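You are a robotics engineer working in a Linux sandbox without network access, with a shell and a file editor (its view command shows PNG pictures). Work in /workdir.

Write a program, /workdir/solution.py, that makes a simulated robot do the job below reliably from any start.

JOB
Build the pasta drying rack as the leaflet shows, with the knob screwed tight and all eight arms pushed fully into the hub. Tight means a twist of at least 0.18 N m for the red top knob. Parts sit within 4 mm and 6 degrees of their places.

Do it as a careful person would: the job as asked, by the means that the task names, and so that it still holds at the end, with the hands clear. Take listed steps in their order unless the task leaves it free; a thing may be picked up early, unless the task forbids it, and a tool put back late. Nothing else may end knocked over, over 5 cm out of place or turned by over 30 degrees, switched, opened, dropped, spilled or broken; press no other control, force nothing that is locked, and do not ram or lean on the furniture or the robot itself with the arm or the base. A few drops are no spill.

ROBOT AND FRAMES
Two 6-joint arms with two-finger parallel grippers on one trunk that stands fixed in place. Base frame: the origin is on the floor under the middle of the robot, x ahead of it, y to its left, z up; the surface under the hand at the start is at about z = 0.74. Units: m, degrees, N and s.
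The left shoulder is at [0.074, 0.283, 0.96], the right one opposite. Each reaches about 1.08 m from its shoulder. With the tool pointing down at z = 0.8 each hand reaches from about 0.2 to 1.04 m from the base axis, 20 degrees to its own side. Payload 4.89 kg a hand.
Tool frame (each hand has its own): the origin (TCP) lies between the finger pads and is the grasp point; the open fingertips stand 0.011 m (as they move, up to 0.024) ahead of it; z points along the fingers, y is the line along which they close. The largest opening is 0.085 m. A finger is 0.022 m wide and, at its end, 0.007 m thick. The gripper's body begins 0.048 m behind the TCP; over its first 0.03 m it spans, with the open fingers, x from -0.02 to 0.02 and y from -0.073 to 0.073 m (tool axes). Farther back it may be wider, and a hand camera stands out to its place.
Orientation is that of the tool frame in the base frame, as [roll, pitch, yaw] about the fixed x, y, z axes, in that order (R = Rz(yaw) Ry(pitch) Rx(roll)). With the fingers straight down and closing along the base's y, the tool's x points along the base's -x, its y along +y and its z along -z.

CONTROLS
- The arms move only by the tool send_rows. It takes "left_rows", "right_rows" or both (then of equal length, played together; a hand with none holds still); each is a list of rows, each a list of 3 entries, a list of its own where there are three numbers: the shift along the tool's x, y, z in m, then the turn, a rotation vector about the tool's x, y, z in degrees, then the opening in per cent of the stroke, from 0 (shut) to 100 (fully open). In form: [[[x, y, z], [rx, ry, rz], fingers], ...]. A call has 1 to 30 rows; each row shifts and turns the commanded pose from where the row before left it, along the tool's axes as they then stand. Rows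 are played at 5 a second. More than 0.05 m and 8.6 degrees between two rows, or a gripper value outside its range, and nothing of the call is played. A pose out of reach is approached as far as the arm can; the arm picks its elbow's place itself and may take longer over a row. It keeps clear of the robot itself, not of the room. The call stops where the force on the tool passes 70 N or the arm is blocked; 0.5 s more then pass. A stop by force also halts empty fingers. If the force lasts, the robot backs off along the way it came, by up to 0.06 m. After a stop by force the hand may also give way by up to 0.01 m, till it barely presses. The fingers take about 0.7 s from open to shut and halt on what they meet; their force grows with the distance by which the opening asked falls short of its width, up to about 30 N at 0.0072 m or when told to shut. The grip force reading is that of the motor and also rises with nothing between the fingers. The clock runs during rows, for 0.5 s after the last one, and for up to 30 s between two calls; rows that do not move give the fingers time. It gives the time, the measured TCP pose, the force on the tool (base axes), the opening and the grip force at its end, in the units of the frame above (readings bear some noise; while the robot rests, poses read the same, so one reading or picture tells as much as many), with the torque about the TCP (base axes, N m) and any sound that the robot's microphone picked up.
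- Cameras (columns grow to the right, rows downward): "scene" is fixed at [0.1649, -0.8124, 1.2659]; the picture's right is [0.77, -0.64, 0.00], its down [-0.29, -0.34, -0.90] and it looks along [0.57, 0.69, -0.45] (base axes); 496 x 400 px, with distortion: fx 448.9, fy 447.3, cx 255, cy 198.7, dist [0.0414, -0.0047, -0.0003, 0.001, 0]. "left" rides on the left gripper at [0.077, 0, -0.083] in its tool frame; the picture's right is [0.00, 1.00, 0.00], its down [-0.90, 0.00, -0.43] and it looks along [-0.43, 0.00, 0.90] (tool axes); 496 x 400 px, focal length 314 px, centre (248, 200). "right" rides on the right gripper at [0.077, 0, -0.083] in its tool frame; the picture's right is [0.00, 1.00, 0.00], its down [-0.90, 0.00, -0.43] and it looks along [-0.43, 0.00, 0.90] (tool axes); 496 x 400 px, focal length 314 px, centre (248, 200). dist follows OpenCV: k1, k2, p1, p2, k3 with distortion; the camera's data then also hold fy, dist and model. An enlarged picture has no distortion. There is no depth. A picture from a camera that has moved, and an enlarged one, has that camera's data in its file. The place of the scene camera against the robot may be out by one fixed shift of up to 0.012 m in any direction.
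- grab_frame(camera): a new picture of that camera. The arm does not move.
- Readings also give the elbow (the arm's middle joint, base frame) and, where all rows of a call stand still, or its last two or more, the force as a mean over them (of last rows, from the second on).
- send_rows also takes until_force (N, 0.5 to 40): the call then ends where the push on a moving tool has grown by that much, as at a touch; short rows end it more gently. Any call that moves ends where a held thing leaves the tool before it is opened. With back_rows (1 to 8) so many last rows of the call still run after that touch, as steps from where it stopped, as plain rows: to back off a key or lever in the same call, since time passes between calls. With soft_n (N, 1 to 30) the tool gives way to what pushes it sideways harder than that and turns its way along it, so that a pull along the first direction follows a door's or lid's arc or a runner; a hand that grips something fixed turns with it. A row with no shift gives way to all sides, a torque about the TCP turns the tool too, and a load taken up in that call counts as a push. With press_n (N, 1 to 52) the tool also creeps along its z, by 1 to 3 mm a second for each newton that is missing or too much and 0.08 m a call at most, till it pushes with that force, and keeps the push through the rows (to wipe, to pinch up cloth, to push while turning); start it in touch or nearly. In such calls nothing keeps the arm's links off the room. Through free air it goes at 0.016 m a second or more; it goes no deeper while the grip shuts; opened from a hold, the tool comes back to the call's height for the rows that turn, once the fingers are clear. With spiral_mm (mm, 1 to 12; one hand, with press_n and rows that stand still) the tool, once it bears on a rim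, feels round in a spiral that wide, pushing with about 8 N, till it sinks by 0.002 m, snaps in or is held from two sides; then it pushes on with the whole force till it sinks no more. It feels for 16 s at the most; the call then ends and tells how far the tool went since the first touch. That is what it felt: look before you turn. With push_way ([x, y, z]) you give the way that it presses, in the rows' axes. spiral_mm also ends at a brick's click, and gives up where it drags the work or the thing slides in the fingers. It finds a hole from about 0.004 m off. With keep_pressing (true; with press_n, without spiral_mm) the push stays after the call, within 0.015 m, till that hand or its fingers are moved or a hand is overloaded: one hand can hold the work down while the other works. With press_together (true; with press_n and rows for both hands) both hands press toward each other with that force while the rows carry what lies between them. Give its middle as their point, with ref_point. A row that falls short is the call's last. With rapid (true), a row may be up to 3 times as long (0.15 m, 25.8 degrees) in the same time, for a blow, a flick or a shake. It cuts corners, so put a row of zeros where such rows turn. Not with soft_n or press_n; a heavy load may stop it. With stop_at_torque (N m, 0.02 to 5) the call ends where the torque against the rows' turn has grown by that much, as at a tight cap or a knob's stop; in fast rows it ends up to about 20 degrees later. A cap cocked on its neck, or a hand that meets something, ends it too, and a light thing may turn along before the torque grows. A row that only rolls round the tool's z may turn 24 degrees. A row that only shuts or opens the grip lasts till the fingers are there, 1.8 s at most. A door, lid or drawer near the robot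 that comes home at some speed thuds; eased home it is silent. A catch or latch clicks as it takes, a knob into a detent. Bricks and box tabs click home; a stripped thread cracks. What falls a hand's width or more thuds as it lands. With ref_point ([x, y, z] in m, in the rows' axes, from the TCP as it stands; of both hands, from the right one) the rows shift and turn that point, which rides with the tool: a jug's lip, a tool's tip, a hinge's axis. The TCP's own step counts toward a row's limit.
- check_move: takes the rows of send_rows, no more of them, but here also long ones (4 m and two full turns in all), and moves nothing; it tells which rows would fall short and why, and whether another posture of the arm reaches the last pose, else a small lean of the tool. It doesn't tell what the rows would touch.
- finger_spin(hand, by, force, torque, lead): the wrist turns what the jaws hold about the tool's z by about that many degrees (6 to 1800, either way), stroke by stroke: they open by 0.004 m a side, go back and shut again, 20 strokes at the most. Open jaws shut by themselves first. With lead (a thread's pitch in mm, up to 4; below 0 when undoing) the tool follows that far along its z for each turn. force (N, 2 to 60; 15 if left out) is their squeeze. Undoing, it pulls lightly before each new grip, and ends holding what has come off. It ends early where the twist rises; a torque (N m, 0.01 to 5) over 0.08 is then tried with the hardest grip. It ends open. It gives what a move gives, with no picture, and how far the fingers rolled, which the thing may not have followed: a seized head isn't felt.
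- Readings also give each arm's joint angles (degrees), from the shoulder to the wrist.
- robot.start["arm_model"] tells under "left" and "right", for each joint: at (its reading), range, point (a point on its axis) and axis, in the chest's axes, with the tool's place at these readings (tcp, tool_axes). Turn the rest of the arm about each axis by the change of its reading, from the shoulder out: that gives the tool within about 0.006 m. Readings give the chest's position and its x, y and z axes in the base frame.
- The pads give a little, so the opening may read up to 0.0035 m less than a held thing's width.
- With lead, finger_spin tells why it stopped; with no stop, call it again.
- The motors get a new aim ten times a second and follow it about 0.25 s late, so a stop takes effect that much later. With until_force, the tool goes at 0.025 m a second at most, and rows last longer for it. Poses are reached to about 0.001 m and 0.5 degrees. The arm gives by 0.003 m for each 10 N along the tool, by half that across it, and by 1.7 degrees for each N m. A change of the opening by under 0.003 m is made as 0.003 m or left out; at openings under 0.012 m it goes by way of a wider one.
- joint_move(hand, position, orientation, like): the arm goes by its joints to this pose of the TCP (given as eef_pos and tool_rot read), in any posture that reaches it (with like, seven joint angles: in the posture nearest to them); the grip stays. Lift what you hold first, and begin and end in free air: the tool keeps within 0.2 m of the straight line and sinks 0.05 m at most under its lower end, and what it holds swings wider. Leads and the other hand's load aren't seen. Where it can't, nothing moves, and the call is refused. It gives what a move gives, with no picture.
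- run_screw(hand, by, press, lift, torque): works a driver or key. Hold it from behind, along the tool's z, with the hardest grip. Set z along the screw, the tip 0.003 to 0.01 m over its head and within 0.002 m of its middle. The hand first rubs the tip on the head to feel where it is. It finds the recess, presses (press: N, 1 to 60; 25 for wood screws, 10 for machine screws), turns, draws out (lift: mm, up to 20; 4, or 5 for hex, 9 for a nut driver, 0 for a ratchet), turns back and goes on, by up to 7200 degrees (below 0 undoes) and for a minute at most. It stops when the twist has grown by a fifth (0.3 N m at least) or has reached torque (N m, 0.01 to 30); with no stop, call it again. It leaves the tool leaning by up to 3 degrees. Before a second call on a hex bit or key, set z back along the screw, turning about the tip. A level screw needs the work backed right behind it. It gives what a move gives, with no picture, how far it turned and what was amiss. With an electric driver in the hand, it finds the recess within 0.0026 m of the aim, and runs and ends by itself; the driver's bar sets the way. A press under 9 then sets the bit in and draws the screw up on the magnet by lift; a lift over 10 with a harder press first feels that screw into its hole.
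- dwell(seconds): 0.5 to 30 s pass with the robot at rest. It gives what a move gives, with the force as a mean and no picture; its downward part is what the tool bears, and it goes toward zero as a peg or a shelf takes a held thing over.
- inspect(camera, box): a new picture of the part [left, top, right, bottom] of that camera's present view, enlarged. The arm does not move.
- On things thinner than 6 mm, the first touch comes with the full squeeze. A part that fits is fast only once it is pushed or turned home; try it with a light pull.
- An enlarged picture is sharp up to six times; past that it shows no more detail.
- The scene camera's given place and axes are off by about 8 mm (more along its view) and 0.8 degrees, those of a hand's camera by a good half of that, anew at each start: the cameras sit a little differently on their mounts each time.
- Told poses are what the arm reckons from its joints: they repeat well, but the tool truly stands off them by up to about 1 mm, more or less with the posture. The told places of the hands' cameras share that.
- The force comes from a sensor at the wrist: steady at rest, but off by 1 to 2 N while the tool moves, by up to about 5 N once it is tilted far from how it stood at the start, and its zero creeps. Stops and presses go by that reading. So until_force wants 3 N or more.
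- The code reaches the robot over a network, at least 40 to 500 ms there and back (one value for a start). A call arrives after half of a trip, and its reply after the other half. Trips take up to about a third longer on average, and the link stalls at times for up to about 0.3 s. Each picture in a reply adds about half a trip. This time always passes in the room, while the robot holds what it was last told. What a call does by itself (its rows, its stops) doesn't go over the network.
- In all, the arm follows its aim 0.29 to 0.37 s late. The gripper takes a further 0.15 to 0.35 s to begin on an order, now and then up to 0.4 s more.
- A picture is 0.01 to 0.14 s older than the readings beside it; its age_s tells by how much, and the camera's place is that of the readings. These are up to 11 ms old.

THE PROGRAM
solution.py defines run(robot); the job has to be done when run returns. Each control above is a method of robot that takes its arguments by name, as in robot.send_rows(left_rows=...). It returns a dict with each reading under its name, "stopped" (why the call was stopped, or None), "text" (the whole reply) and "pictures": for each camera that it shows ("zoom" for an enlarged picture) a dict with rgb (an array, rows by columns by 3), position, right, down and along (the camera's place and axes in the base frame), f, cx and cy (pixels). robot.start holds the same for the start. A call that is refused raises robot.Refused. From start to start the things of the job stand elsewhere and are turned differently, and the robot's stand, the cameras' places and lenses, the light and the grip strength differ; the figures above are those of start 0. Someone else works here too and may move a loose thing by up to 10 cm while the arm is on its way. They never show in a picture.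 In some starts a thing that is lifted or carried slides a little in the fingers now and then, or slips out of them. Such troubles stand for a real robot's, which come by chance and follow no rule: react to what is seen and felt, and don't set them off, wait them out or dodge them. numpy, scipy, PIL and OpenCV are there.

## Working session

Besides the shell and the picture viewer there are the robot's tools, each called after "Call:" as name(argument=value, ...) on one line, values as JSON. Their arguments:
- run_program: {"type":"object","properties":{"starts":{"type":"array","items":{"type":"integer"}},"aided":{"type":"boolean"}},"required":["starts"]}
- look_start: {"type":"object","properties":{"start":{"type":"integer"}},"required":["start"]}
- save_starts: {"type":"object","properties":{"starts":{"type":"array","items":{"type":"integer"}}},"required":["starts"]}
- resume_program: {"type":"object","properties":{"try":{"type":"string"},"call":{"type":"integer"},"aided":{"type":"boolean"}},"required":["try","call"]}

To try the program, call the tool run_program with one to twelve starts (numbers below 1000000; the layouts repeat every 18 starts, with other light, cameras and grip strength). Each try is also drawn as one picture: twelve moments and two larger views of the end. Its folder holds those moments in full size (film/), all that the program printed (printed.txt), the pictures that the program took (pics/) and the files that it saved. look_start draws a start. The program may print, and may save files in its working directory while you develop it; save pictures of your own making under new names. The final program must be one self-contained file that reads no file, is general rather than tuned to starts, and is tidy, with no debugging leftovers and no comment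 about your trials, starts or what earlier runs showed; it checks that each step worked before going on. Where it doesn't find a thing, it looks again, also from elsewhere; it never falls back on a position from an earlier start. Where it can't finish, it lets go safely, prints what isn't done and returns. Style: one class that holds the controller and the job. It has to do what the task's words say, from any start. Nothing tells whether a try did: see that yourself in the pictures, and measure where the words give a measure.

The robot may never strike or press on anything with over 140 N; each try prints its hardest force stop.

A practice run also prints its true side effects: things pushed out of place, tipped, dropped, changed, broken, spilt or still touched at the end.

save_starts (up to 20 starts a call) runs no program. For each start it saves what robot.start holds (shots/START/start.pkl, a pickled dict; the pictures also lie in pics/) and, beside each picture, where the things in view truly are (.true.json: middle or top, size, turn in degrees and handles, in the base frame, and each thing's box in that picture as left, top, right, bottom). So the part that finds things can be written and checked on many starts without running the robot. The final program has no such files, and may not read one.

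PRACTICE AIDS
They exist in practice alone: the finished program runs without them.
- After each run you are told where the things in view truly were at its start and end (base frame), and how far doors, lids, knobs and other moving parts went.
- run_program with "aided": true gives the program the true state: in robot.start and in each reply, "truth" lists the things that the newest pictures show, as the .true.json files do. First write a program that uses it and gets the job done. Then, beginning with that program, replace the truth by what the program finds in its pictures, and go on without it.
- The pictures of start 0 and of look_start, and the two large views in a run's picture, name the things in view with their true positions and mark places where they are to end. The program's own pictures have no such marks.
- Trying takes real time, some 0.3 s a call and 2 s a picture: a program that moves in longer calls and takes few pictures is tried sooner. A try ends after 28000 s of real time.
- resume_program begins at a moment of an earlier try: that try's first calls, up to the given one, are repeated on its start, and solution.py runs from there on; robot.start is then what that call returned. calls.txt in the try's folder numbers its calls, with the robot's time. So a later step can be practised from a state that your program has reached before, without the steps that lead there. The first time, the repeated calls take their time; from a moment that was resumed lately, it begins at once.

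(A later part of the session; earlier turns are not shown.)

View /workdir/runs/025_start40/x10.png

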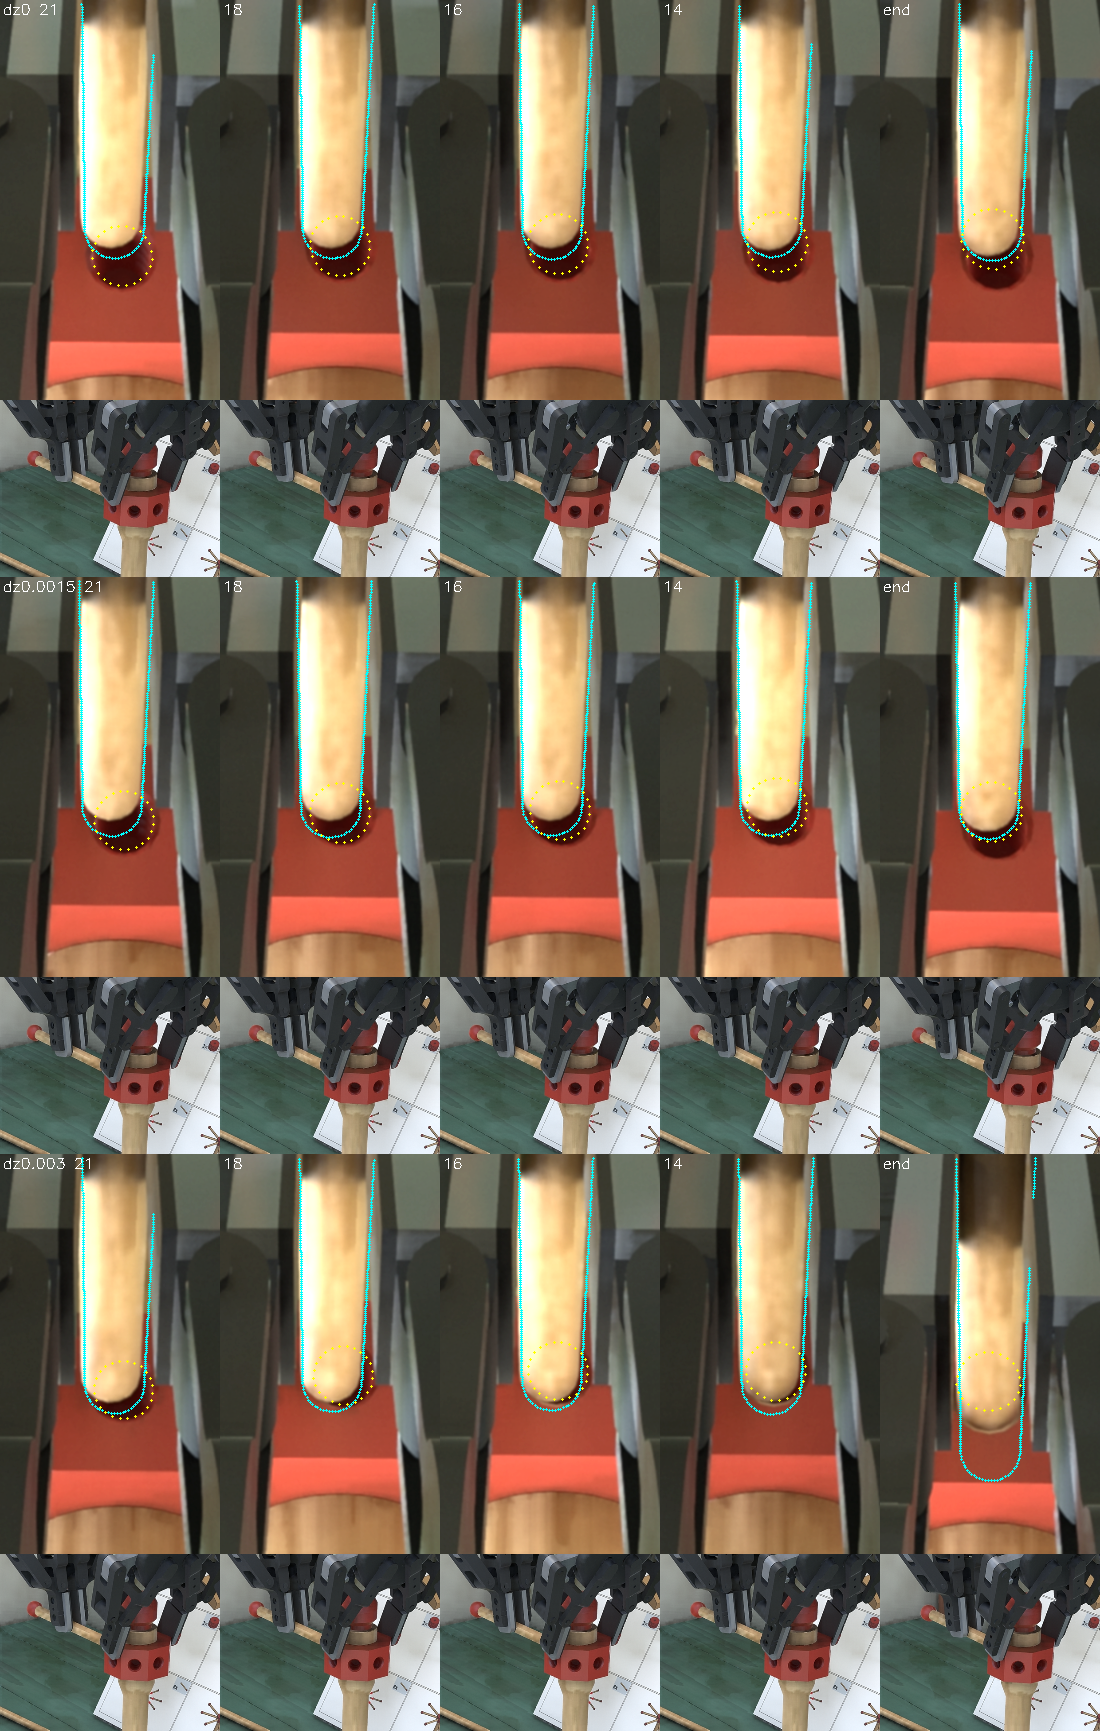

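```bash
cd /workdir && awk '/done  tighten/{f=1} f' runs/024_start43/log.txt | grep -E "^  \[|PRINT|FREE" | grep -vE "confirm|on_rack" | cut -c1-150; ls runs/024_start43/film
```

```text
  [269] done  tighten the knob
  [272] measure right hub:1.00/270 err[ 0.2 -2.5 -0.5]
  [278] measure left hub:0.94/221 err[ 0.  -0.9 -0.3]
  [287] held left arm:0.71/217 err[ 0.  -0.7 -0. ]
  [289] plateau  [ 0.1 13.9 -1.4]
  [290] pushed  -3.2 [-0.2 11.8 -1.7]
  [292] held left arm:0.48/188 err[ -0.2 -20.6   0.5]
PRINT Setback: the arm does not lie well in the fingers.
  FREE HANDS
  [310] rack left rack:0.97/588
  [314] rack left rack:0.96/1064
  [314] stock right tray:0.68/456 block:0.93/160 arm:0.99/135 arm:0.98/249 arm:0.99/206 arm:0.97/134 arm:0.97/140 arm:0.96/130 arm:0.95/111 arm:0.95/1
  [317] measure right hub:1.00/267 err[ 0.1 -2.4 -0.3]
  [323] measure left hub:0.93/223 err[-0.7 -0.1 -0.4]
  [332] held left arm:0.76/233 err[-0.2 -1.2 -0.2]
  [334] plateau  [-0.2 15.  -1.5]
  [335] pushed  -3.0 [ 0.9 12.  -2.8]
  [337] held left arm:0.50/193 err[ -0.2 -16.7   6.1]
PRINT Setback: the arm does not lie well in the fingers.
  FREE HANDS
  [355] rack left rack:0.96/571
  [359] rack left rack:0.96/1048
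  [359] stock right tray:0.66/450 block:0.89/166 arm:0.99/235 arm:0.99/137 arm:0.99/131 arm:0.98/203 arm:0.96/137 arm:0.96/129 arm:0.95/157 arm:0.63/8
  [362] measure right hub:1.00/267 err[-0.1 -1.3 -0.2]
  [368] measure left hub:0.91/242 err[ 0.6 -0.2 -0.3]
  [377] held left arm:0.64/195 err[ 0.3 -0.7 -0.8]
  [379] plateau  [-0.7 10.9  0.2]
  [380] pushed  -1.9 [-0.2 13.  -0.7]
  [382] held left arm:0.87/209 err[ 0.4 -0.9 -0.1]
  [382] out  10.8 [ 0.8 -2.8 -2.2]
  [384] held left arm:0.65/218 err[-0.4 -0.6  0. ]
  [386] plateau  [-0.2 12.1 -0.2]
  [387] pushed  0.3 [-0.8 15.4  0.4]
  [389] held left arm:0.86/197 err[ 0.4 -1.1 -0.1]
  [389] out  1.1 [ 1.2 -3.3 -2.5]
  [393] measure left hub:0.94/94 err[-0.3 -1.6 -0.4] arm:0.60/186 err[ 0.2 -1.4 -2.5]
  [393] judge  arm:0.60/186 err[ 0.2 -1.4 -2.5] 0.2
  [393] done  push in arm 1
  [400] measure left hub:0.90/226 err[-0.5 -0.6 -0. ]
PRINT Setback: stopped in row 14 (left hand): the held thing left the tool; the commanded pose is now the measured one.
  FREE HANDS
  [422] rack left rack:0.91/660
  [426] rack left rack:0.93/1262
  [426] stock right tray:0.45/457 block:0.98/162 arm:0.99/189 arm:0.98/136 arm:0.98/135 arm:0.98/139 arm:0.98/131 arm:0.96/159 arm:0.92/110
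  [441] measure right hub:1.00/265 err[ 0.5 -1.6 -0.5]
  [447] measure left hub:0.88/225 err[ 0.4 -0.8 -0.1]
  [456] held left arm:0.70/233 err[-0.4 -0.7  0.1]
  [458] plateau  [-1.2 13.1  0.1]
  [459] pushed  2.2 [-1.5 18.6 -0.8]
  [461] held left arm:0.50/212 err[ 0.2 -9.4 -1. ]
  [461] out  4.9 [ 3.7  8.9 -3.5]
  [465] measure left hub:0.93/88 err[ 0.4 -0.3 -0.1] arm:0.51/189 err[  0.2 -13.8   1.2]
  [465] judge  arm:0.51/189 err[  0.2 -13.8   1.2] 0.5
  [465] done  push in arm 2
  [472] measure left hub:0.89/227 err[-0.5 -0.8 -0. ]
  [481] held left arm:0.74/220 err[-0.3 -0.9 -0.3]
  [483] plateau  [-2.1 10.1  0.1]
  [484] pushed  0.4 [-2.7 17.6  1.1]
  [486] held left arm:0.87/194 err[ 0.7 -0.5 -0.6]
  [486] out  0.6 [-0.6 -0.4 -2.2]
  [490] measure left hub:0.93/88 err[-0.2 -0.4 -0. ] arm:0.61/187 err[ 0.  -0.9 -1.4]
  [490] judge  arm:0.61/187 err[ 0.  -0.9 -1.4] -0.5
  [490] done  push in arm 3
  [497] measure left hub:0.91/199 err[ 0.1 -0.7 -0.1]
  [506] held left arm:0.67/217 err[-0.  -1.   0.2]
  [508] plateau  [-1.4 16.3  0.4]
  [509] pushed  0.5 [-2.7 17.5  0.3]
  [511] held left arm:0.48/203 err[ 0.7 -8.4 -2.7]
PRINT Setback: the arm does not lie well in the fingers.
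  FREE HANDS
  [529] rack left rack:0.72/737
  [533] rack left rack:0.67/1596
  [533] stock right tray:0.69/454 block:0.96/158 arm:0.97/133 arm:0.96/135 arm:0.96/140 arm:0.94/132 arm:0.95/109
  [536] measure right hub:1.00/248 err[ 0.6 -1.5 -0.5]
  [542] measure left hub:0.93/207 err[ 0.3 -0.9  0. ]
  [551] held left arm:0.69/233 err[ 0.  -0.7  0.2]
  [553] plateau  [-0.8 14.1  0.6]
  [554] pushed  3.4 [-1.7 19.6  1.1]
  [556] held left arm:0.75/217 err[ 0.6 -1.  -1.5]
  [556] out  13.0 [ 3.   8.6 -2. ]
  [558] held left arm:0.77/241 err[ 0.7 -0.4 -0.5]
  [560] plateau  [-0.2 14.2  2.4]
  [561] pushed  -5.1 [-0.5 21.   2.9]
  [563] held left arm:0.59/205 err[-0.6 -0.7 -0.5]
  [563] out  3.3 [ 0.4 10.2  1.1]
  [567] measure left hub:0.85/85 err[ 0.1 -0.8 -0.1] arm:0.65/190 err[ 0.2 -1.  -1. ]
  [567] judge  arm:0.65/190 err[ 0.2 -1.  -1. ] 3.8
  [569] pressed  3.8 [ 1.  20.1  4.5]
PRINT Setback: stopped in row 5 (left hand): the held thing left the tool; the commanded pose is now the measured one.
  FREE HANDS
  [582] rack left rack:0.77/693
  [586] rack left rack:0.72/1550
  [586] judge  arm:0.00/0 err[-0.6 -2.3 -0. ] 1.2
  [586] stock right tray:0.70/444 block:0.91/160 arm:0.99/123 arm:0.96/138 arm:0.96/130 arm:0.60/88
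  [589] measure right hub:1.00/246 err[ 0.6 -1.5 -0.3]
  [600] measure left hub:0.93/198 err[-0.2 -0.4 -0.1]
  [609] held left arm:0.66/196 err[-0.4 -0.6  0.1]
  [611] plateau  [-0.4 11.9  0.3]
  [612] pushed  -1.7 [-1.5 16.4  1.5]
  [614] held left arm:0.86/181 err[-0.3 -1.3  0.5]
  [614] out  1.4 [ 0.7  1.1 -3. ]
  [618] measure left hub:0.95/82 err[-0.1 -1.1 -0.3] arm:0.68/184 err[-0.7 -1.6 -2.1]
  [618] judge  arm:0.68/184 err[-0.7 -1.6 -2.1] -0.5
  [618] done  push in arm 5
  [625] measure left hub:0.91/197 err[-0.3 -0.5 -0.1]
PRINT Setback: the arm is not between the fingers.
  FREE HANDS
  [642] rack left rack:0.55/959
  [646] rack left rack:0.59/2112
  [646] stock right tray:0.68/454 block:0.96/143 arm:0.96/140 arm:0.96/130 arm:0.65/142
  [649] measure right hub:1.00/213 err[ 0.6 -2.2 -0.3]
  [655] measure left hub:0.92/199 err[ 0.  -1.1 -0.2]
  [664] held left arm:0.71/236 err[ 0.5 -0.1 -0.6]
  [666] plateau  [ 1.1  7.1 -0.6]
  [667] pushed  1.0 [-0.7 19.9  3. ]
  [669] held left arm:0.79/207 err[ 0.2 -1.  -2. ]
  [669] out  0.6 [ 1.8 -0.6 -1.6]
  [673] measure left hub:0.92/83 err[-0.1 -0.4 -0.1] arm:0.63/184 err[ 0.6 -1.5 -1.2]
  [673] judge  arm:0.63/184 err[ 0.6 -1.5 -1.2] -0.1
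  [673] done  push in arm 6
  [680] measure left hub:0.93/196 err[-0.1 -0.6 -0.3]
  [691] held left arm:0.68/216 err[-0.4 -1.   0. ]
  [693] plateau  [ 0.1 13.   0.3]
  [694] pushed  0.6 [ 0.  18.5  2.3]
  [696] held left arm:0.83/193 err[ 0.7 -0.5 -0.1]
  [696] out  0.6 [ 2.6 -2.2 -1.7]
  [700] measure left hub:0.93/83 err[-0.2 -0.9 -0.3] arm:0.67/185 err[-0.4 -1.4 -1.9]
  [700] judge  arm:0.67/185 err[-0.4 -1.4 -1.9] -0.5
  [700] done  push in arm 7
  [707] measure left hub:0.93/181 err[-0.4 -0.6  0.1]
PRINT Setback: the arm does not lie as it did.
  FREE HANDS
  [721] rack left rack:0.62/1106
  [725] rack left rack:0.65/2512
  [725] stock right tray:0.71/456 block:0.90/143 arm:0.97/108
  [728] measure right hub:1.00/213 err[ 0.3 -1.7 -0.5]
  [734] measure left hub:0.91/179 err[ 0.4 -0.7 -0.2]
  [743] held left arm:0.71/234 err[-0.2 -0.5 -0.3]
  [745] plateau  [-1.5 17.6  0.5]
  [746] pushed  0.3 [ 0.5 17.8 -0.8]
  [748] held left arm:0.75/209 err[ 0.5 -1.3 -0.9]
  [748] out  1.1 [ 2.9 -1.1 -2.8]
  [752] measure left hub:0.92/75 err[ 0.5 -1.1  0.1] arm:0.71/185 err[ 0.4 -1.1 -0.9]
  [752] judge  arm:0.71/185 err[ 0.4 -1.1 -0.9] 0.0
  [752] done  push in arm 8
  FREE HANDS
PRINT The rack is built.
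PRINT t 1650.2 calls 756
00_0s.png
01_46s.png
02_104s.png
03_149s.png
04_214s.png
05_335s.png
06_467s.png
07_865s.png
08_1012s.png
09_1181s.png
10_1463s.png
11_1650s.png
```

```bash
cd /workdir && cat runs/024_*/log.txt | grep -oE "(stopped|the hand|the tool|fingers)[^\[]*$" | sed -E 's/[0-9]+(\.[0-9]+)?/N/g' | sort | uniq -c | sort -rn | head -20 | cut -c1-400; echo; sed -n '/done  fit the hub/,/PRINT/p' runs/024_start45/log.txt | cut -c1-170 | head -70
```

```text
     32 stopped in row N (right hand): the force on the tool changed by as much as was asked; the commanded pose now lies on the row's line, as far along as the tool got
     13 fingers.
     12 stopped in row N (left hand): the force on the tool changed by as much as was asked; the commanded pose now lies on the row's line, as far along as the tool got
      8 fingers rolled: N | strokes: N
      4 stopped in row N (right hand): the torque grew by the amount asked; the commanded pose is now the measured one
      4 stopped in row N (left hand): the held thing left the tool; the commanded pose is now the measured one.
      4 stopped in row N (left hand): the held thing left the tool; the commanded pose is now the measured one
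      4 fingers rolled: N | strokes: N | stopped: the twist at the wrist rose to the torque asked for
      2 stopped in row N (right hand): the held thing left the tool; the commanded pose is now the measured one.
      2 stopped in row N (right hand): the held thing left the tool; the commanded pose is now the measured one

  [199] done  fit the hub
CHECKPOINT 199 call 199 t 485.6
    [200] t=491.4 L14 [ 419  358 1102] F [ 0  1 -1] o=84.7  
    [201] t=494.8 R12 [ 583 -436  877] F [0 0 0] o=58.5  
  [202] confirm right collar:1.00/209 err[ 0.3 -0.2 -1.8]
    [203] t=496.9 R2 [ 584 -436  805] F [0 0 0] o=58.5  
    [204] t=499.6 R1 [ 584 -436  765] F [0 0 0] o=58.5 {'until_force': 6} 
  [205] confirm right collar:0.99/359 err[ 0.8 -0.3 -2. ]
    [206] t=502.6 R1 [ 584 -436  765] F [0 0 0] o=34.0  
    [207] t=504.3 R3 [ 584 -436  820] F [0 0 0] o=34.0  
    [208] t=508.8 R17 [ 682 -137 1063] F [0 0 0] o=34.0  
    [209] t=513.2 L16 [ 542 -113 1116] F [0 1 1] o=84.7  
    [211] t=518.4 L17 [ 677  -50 1098] F [-4  1  0] o=84.7  
  [213] measure left hub:0.76/440 err[-1.3  0.2 -0.5] collar:0.60/205 err[ 0.9  0.1 -1. ]
  [213] measure left hub:0.76/440 err[-1.3  0.2 -0.5] collar:0.60/205 err[ 0.9  0.1 -1. ]
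  [213] measure right hub:0.76/440 err[-1.3  0.2 -0.5] collar:0.60/205 err[ 0.9  0.1 -1. ]
    [214] t=521.6 R2 [ 680 -136 1051] F [0 0 0] o=34.0  
    [215] t=523.9 R18 [ 680 -136 1046] F [0 0 1] o=34.0 {'until_force': 6} stopped in row 6 (right hand): the force on the tool changed by as much as was asked; the comma
  [215] lowered  25.0
    [216] t=528.1 R16 [ 680 -136 1044] F [ 0  0 10] o=34.0 {'press_n': 10} 
  [216] lowered  23.3
    [217] t=532.5 R16 [ 680 -136 1035] F [ 0  0 11] o=33.7 {'press_n': 14} 
  [217] lowered  14.2
    [218] t=536.7 R16 [ 680 -136 1019] F [ 0  0 18] o=30.7 {'press_n': 18} 
  [218] lowered  -1.5
    [219] t=538.8 R1 [ 680 -136 1019] F [0 0 0] o=54.0  
    [220] t=540.3 R2 [ 678 -138 1090] F [0 0 0] o=54.0  
  [222] measure left hub:0.90/241 err[ 0.9  0.2 -1.3] collar:0.05/160 err[  8.3 -21.3 -11.6]
  [222] measure right hub:0.90/241 err[ 0.9  0.2 -1.3] collar:0.05/160 err[  8.3 -21.3 -11.6]
PRINT Setback: the collar is not to be seen on the rack.
```

```bash
cd /workdir && for d in runs/024_* runs/022_*; do echo == $d; grep -n -B3 "PRINT Setback" $d/log.txt | grep -vE "^--" | awk '/left the tool|not in the fingers/{print prev2; print prev; print} {prev2=prev; prev=$0}' | grep -v PRINT | cut -c1-130; grep -h "PRINT Setback" $d/log.txt | sed -E 's/[0-9]+/N/g' | sort | uniq -c | cut -c1-120; done
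```

```text
== runs/024_start40
444-    [387] t=868.7 L1 [779  35 767] F [0 0 1] o=9.9  
445-    [388] t=870.0 L3 [779  35 822] F [0 0 0] o=9.9  
446-    [389] t=871.9 L11 [748 -23 936] F [0 1 0] o=0.0  heard: thud | stopped in row 7 (left hand): the held thing left the tool;
445-    [388] t=870.0 L3 [779  35 822] F [0 0 0] o=9.9  
446-    [389] t=871.9 L11 [748 -23 936] F [0 1 0] o=0.0  heard: thud | stopped in row 7 (left hand): the held thing left the tool;
477-  [412] confirm left arm:0.95/282 err[1.  0.7 1.5]
478-    [413] t=917.8 L1 [776 -29 768] F [0 0 0] o=9.9  
479-    [414] t=919.4 L3 [776 -29 823] F [0 0 0] o=0.0  stopped in row 3 (left hand): the held thing left the tool; the commanded 
478-    [413] t=917.8 L1 [776 -29 768] F [0 0 0] o=9.9  
479-    [414] t=919.4 L3 [776 -29 823] F [0 0 0] o=0.0  stopped in row 3 (left hand): the held thing left the tool; the commanded 
      2 PRINT Setback: stopped in row N (left hand): the held thing left the tool; the commanded pose is now the measure
      1 PRINT Setback: the arm does not go into the hub.
      2 PRINT Setback: the arm does not lie well in the fingers.
      1 PRINT Setback: the left hand fell short of its goal.
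== runs/024_start41
171-    [159] t=432.2 R1 [ 812 -480  764] F [0 0 1] o=57.9  
172-    [160] t=434.0 R3 [ 812 -479  818] F [0 0 0] o=57.9  
173-    [161] t=436.1 R27 [ 812 -478  990] F [0 0 0] o=4.8  stopped in row 5 (right hand): the held thing left the tool; the comma
172-    [160] t=434.0 R3 [ 812 -479  818] F [0 0 0] o=57.9  
173-    [161] t=436.1 R27 [ 812 -478  990] F [0 0 0] o=4.8  stopped in row 5 (right hand): the held thing left the tool; the comma
      5 PRINT Setback: no hub is to be seen.
      1 PRINT Setback: stopped in row N (right hand): the held thing left the tool; the commanded pose is now the measur
== runs/024_start42
      4 PRINT Setback: the arm does not lie well in the fingers.
      2 PRINT Setback: the left hand fell short of its goal.
== runs/024_start43
179-  [170] confirm right hub:0.97/465 err[ 0.2 -1.6 -0.4]
180-    [171] t=321.3 R1 [ 677 -476  764] F [0 0 1] o=58.0  
181-    [172] t=322.5 R3 [ 677 -476  819] F [0 0 0] o=40.8  stopped in row 3 (right hand): the held thing left the tool; the comma
180-    [171] t=321.3 R1 [ 677 -476  764] F [0 0 1] o=58.0  
181-    [172] t=322.5 R3 [ 677 -476  819] F [0 0 0] o=40.8  stopped in row 3 (right hand): the held thing left the tool; the comma
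462-    [406] t=956.2 L1 [603  94 768] F [2 0 1] o=10.0  
463-    [407] t=957.5 L3 [603  94 823] F [ 2  0 -1] o=10.0  
464-    [408] t=960.7 L21 [707 -28 934] F [ 1  0 -1] o=0.0  heard: thud | stopped in row 14 (left hand): the held thing left the t
463-    [407] t=957.5 L3 [603  94 823] F [ 2  0 -1] o=10.0  
464-    [408] t=960.7 L21 [707 -28 934] F [ 1  0 -1] o=0.0  heard: thud | stopped in row 14 (left hand): the held thing left the t
657-    [569] t=1226.1 L21 [735 -83 992] F [ 1 20  4] o=0.0  
658-  [569] pressed  3.8 [ 1.  20.1  4.5]
659-    [570] t=1227.5 L7 [734 -63 989] F [1 0 0] o=4.0  stopped in row 5 (left hand): the held thing left the tool; the commanded
658-  [569] pressed  3.8 [ 1.  20.1  4.5]
659-    [570] t=1227.5 L7 [734 -63 989] F [1 0 0] o=4.0  stopped in row 5 (left hand): the held thing left the tool; the commanded
      2 PRINT Setback: stopped in row N (left hand): the held thing left the tool; the commanded pose is now the measure
      1 PRINT Setback: stopped in row N (right hand): the held thing left the tool; the commanded pose is now the measur
      1 PRINT Setback: the arm does not lie as it did.
      3 PRINT Setback: the arm does not lie well in the fingers.
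      1 PRINT Setback: the arm is not between the fingers.
      1 PRINT Setback: the post is not between the fingers.
== runs/024_start44
      1 PRINT Setback: the arm does not lie well in the fingers.
== runs/024_start45
      5 PRINT Setback: no collar is to be seen.
      1 PRINT Setback: the collar is not to be seen on the rack.
      1 PRINT Setback: the post is not between the fingers.
== runs/022_start0
168-  [160] confirm right hub:0.87/468 err[ 0.3  0.4 -0.8]
169-    [161] t=290.2 R1 [ 580 -217  765] F [0 0 0] o=58.0  
170-    [162] t=291.5 R3 [ 579 -217  820] F [ 0  1 -1] o=47.1  stopped in row 3 (right hand): the held thing left the tool; the co
169-    [161] t=290.2 R1 [ 580 -217  765] F [0 0 0] o=58.0  
170-    [162] t=291.5 R3 [ 579 -217  820] F [ 0  1 -1] o=47.1  stopped in row 3 (right hand): the held thing left the tool; the co
172-  FREE HANDS
173-    [163] t=292.6 R2 [ 579 -215  822] F [ 0  1 -1] o=0.0  
988-    [890] t=1888.7 L1 [862 376 768] F [-1  0 -1] o=9.9  
989-    [891] t=1890.0 L3 [862 376 823] F [ 0  0 -1] o=9.9  
990-    [892] t=1895.1 L28 [757  85 970] F [0 0 0] o=0.0  heard: thud | stopped in row 23 (left hand): the held thing left the too
989-    [891] t=1890.0 L3 [862 376 823] F [ 0  0 -1] o=9.9  
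990-    [892] t=1895.1 L28 [757  85 970] F [0 0 0] o=0.0  heard: thud | stopped in row 23 (left hand): the held thing left the too
      1 PRINT Setback: stopped in row N (left hand): the held thing left the tool; the commanded pose is now the measure
      1 PRINT Setback: stopped in row N (right hand): the held thing left the tool; the commanded pose is now the measur
     11 PRINT Setback: the arm does not go into the hub.
      1 PRINT Setback: the hub is not in the fingers as it should be.
== runs/022_start38
373-  FREE HANDS
374-    [331] t=825.6 L8 [502 191 820] F [2 0 0] o=0.0  stopped in row 8 (left hand): the held thing left the tool; the commanded 
373-  FREE HANDS
374-    [331] t=825.6 L8 [502 191 820] F [2 0 0] o=0.0  stopped in row 8 (left hand): the held thing left the tool; the commanded 
      1 PRINT Setback: stopped in row N (left hand): the held thing left the tool; the commanded pose is now the measure
      6 PRINT Setback: the arm does not go into the hub.
      1 PRINT Setback: the lower foot is not between the fingers.
```

```bash
cd /workdir && grep -B14 -A6 "fell short" runs/024_start42/log.txt | cut -c1-200 | head -60; grep -B10 -A3 "fell short" runs/024_start40/log.txt | cut -c1-200
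```

```text
  [510] out  14.7 [ 2.5 10.4 -2.9]
    [511] t=1085.8 L8 [ 676  -50 1003] F [-1  0 -1] o=9.5  
  [512] held left arm:0.71/251 err[-0.3  0.5  1.1]
    [513] t=1087.4 L3 [ 676  -78 1003] F [-2  8  2] o=9.5  
    [514] t=1090.2 L10 [ 678  -90 1004] F [-2 24  0] o=9.5  
  [514] plateau  [-2.1 23.9 -0.2]
    [515] t=1092.5 L8 [ 678 -105 1003] F [-1 24  1] o=9.5  
  [515] pushed  -4.8 [-1.4 24.3  0.6]
    [516] t=1093.7 L2 [ 678 -102 1002] F [-1 14 -2] o=9.5  
  [517] held left arm:0.28/214 err[ -1.  -18.2  -0.6]
PRINT Setback: the arm does not lie well in the fingers.
  FREE HANDS
    [518] t=1094.9 L1 [ 678 -102 1002] F [-1 14 -1] o=9.5  
    [519] t=1098.7 L15 [654 397 812] F [-1  0  1] o=9.5  
PRINT Setback: the left hand fell short of its goal.
  FREE HANDS
    [520] t=1099.6 L1 [654 397 812] F [-1  0  0] o=9.5  
    [521] t=1100.8 L2 [655 408 821] F [-1  0 -1] o=9.5  
    [522] t=1101.8 L1 [655 408 792] F [-1  0  0] o=9.5  
    [523] t=1104.3 L9 [655 409 766] F [-1  0  2] o=9.5 {'until_force': 4} 
    [524] t=1105.6 L1 [655 408 766] F [-2  1  2] o=19.6  
--
  [564] out  14.2 [ 3.  11.  -2.2]
    [565] t=1187.2 L8 [ 679  -45 1004] F [-1 -1  0] o=9.5  
  [566] held left arm:0.69/252 err[-0.8  0.8  0.9]
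    [567] t=1188.8 L3 [ 679  -74 1003] F [-1  5  1] o=9.5  
    [568] t=1191.3 L9 [ 681  -85 1002] F [ 0 23  0] o=9.5  
  [568] plateau  [-0.4 23.2 -0.2]
    [569] t=1193.7 L8 [ 681  -99 1003] F [ 0 24 -1] o=9.5  
  [569] pushed  -3.9 [ 0.3 23.7 -1. ]
    [570] t=1195.0 L3 [ 680  -96 1002] F [ 1 10 -1] o=9.5  
  [571] held left arm:0.26/213 err[ -0.4 -16.8  -1.5]
PRINT Setback: the arm does not lie well in the fingers.
  FREE HANDS
    [572] t=1196.2 L1 [ 680  -96 1002] F [ 1 10 -1] o=9.5  
    [573] t=1200.1 L15 [636 396 813] F [-1  0  0] o=10.1  
PRINT Setback: the left hand fell short of its goal.
  FREE HANDS
    [574] t=1201.0 L1 [637 396 813] F [-1  0 -1] o=10.1  
    [575] t=1202.2 L2 [636 406 821] F [0 1 0] o=10.1  
    [576] t=1203.4 L1 [637 406 791] F [-1  0 -1] o=10.1  
    [577] t=1205.9 L9 [636 407 766] F [0 2 2] o=9.5 {'until_force': 4} 
    [578] t=1207.2 L1 [636 407 766] F [-2  1  3] o=19.6  
    [476] t=1028.5 L10 [ 722 -138 1000] F [-2 23  3] o=9.7  
  [476] plateau  [-2.  22.7  2.9]
    [477] t=1030.8 L8 [ 722 -150 1000] F [-2 30  3] o=9.7  
  [477] pushed  7.1 [-1.7 29.9  2.9]
    [478] t=1032.1 L3 [ 720 -146  998] F [ 4 16  0] o=9.7  
  [479] held left arm:0.41/209 err[-0.6 -5.9 -0. ]
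PRINT Setback: the arm does not lie well in the fingers.
  FREE HANDS
    [480] t=1033.1 L1 [ 720 -146  998] F [ 3 16  0] o=9.7  
    [481] t=1036.4 L13 [727   4 813] F [0 0 1] o=9.7  
PRINT Setback: the left hand fell short of its goal.
  FREE HANDS
    [482] t=1037.3 L1 [727   3 813] F [0 0 1] o=9.7  
    [483] t=1038.4 L2 [726  19 819] F [0 0 0] o=9.7  
```

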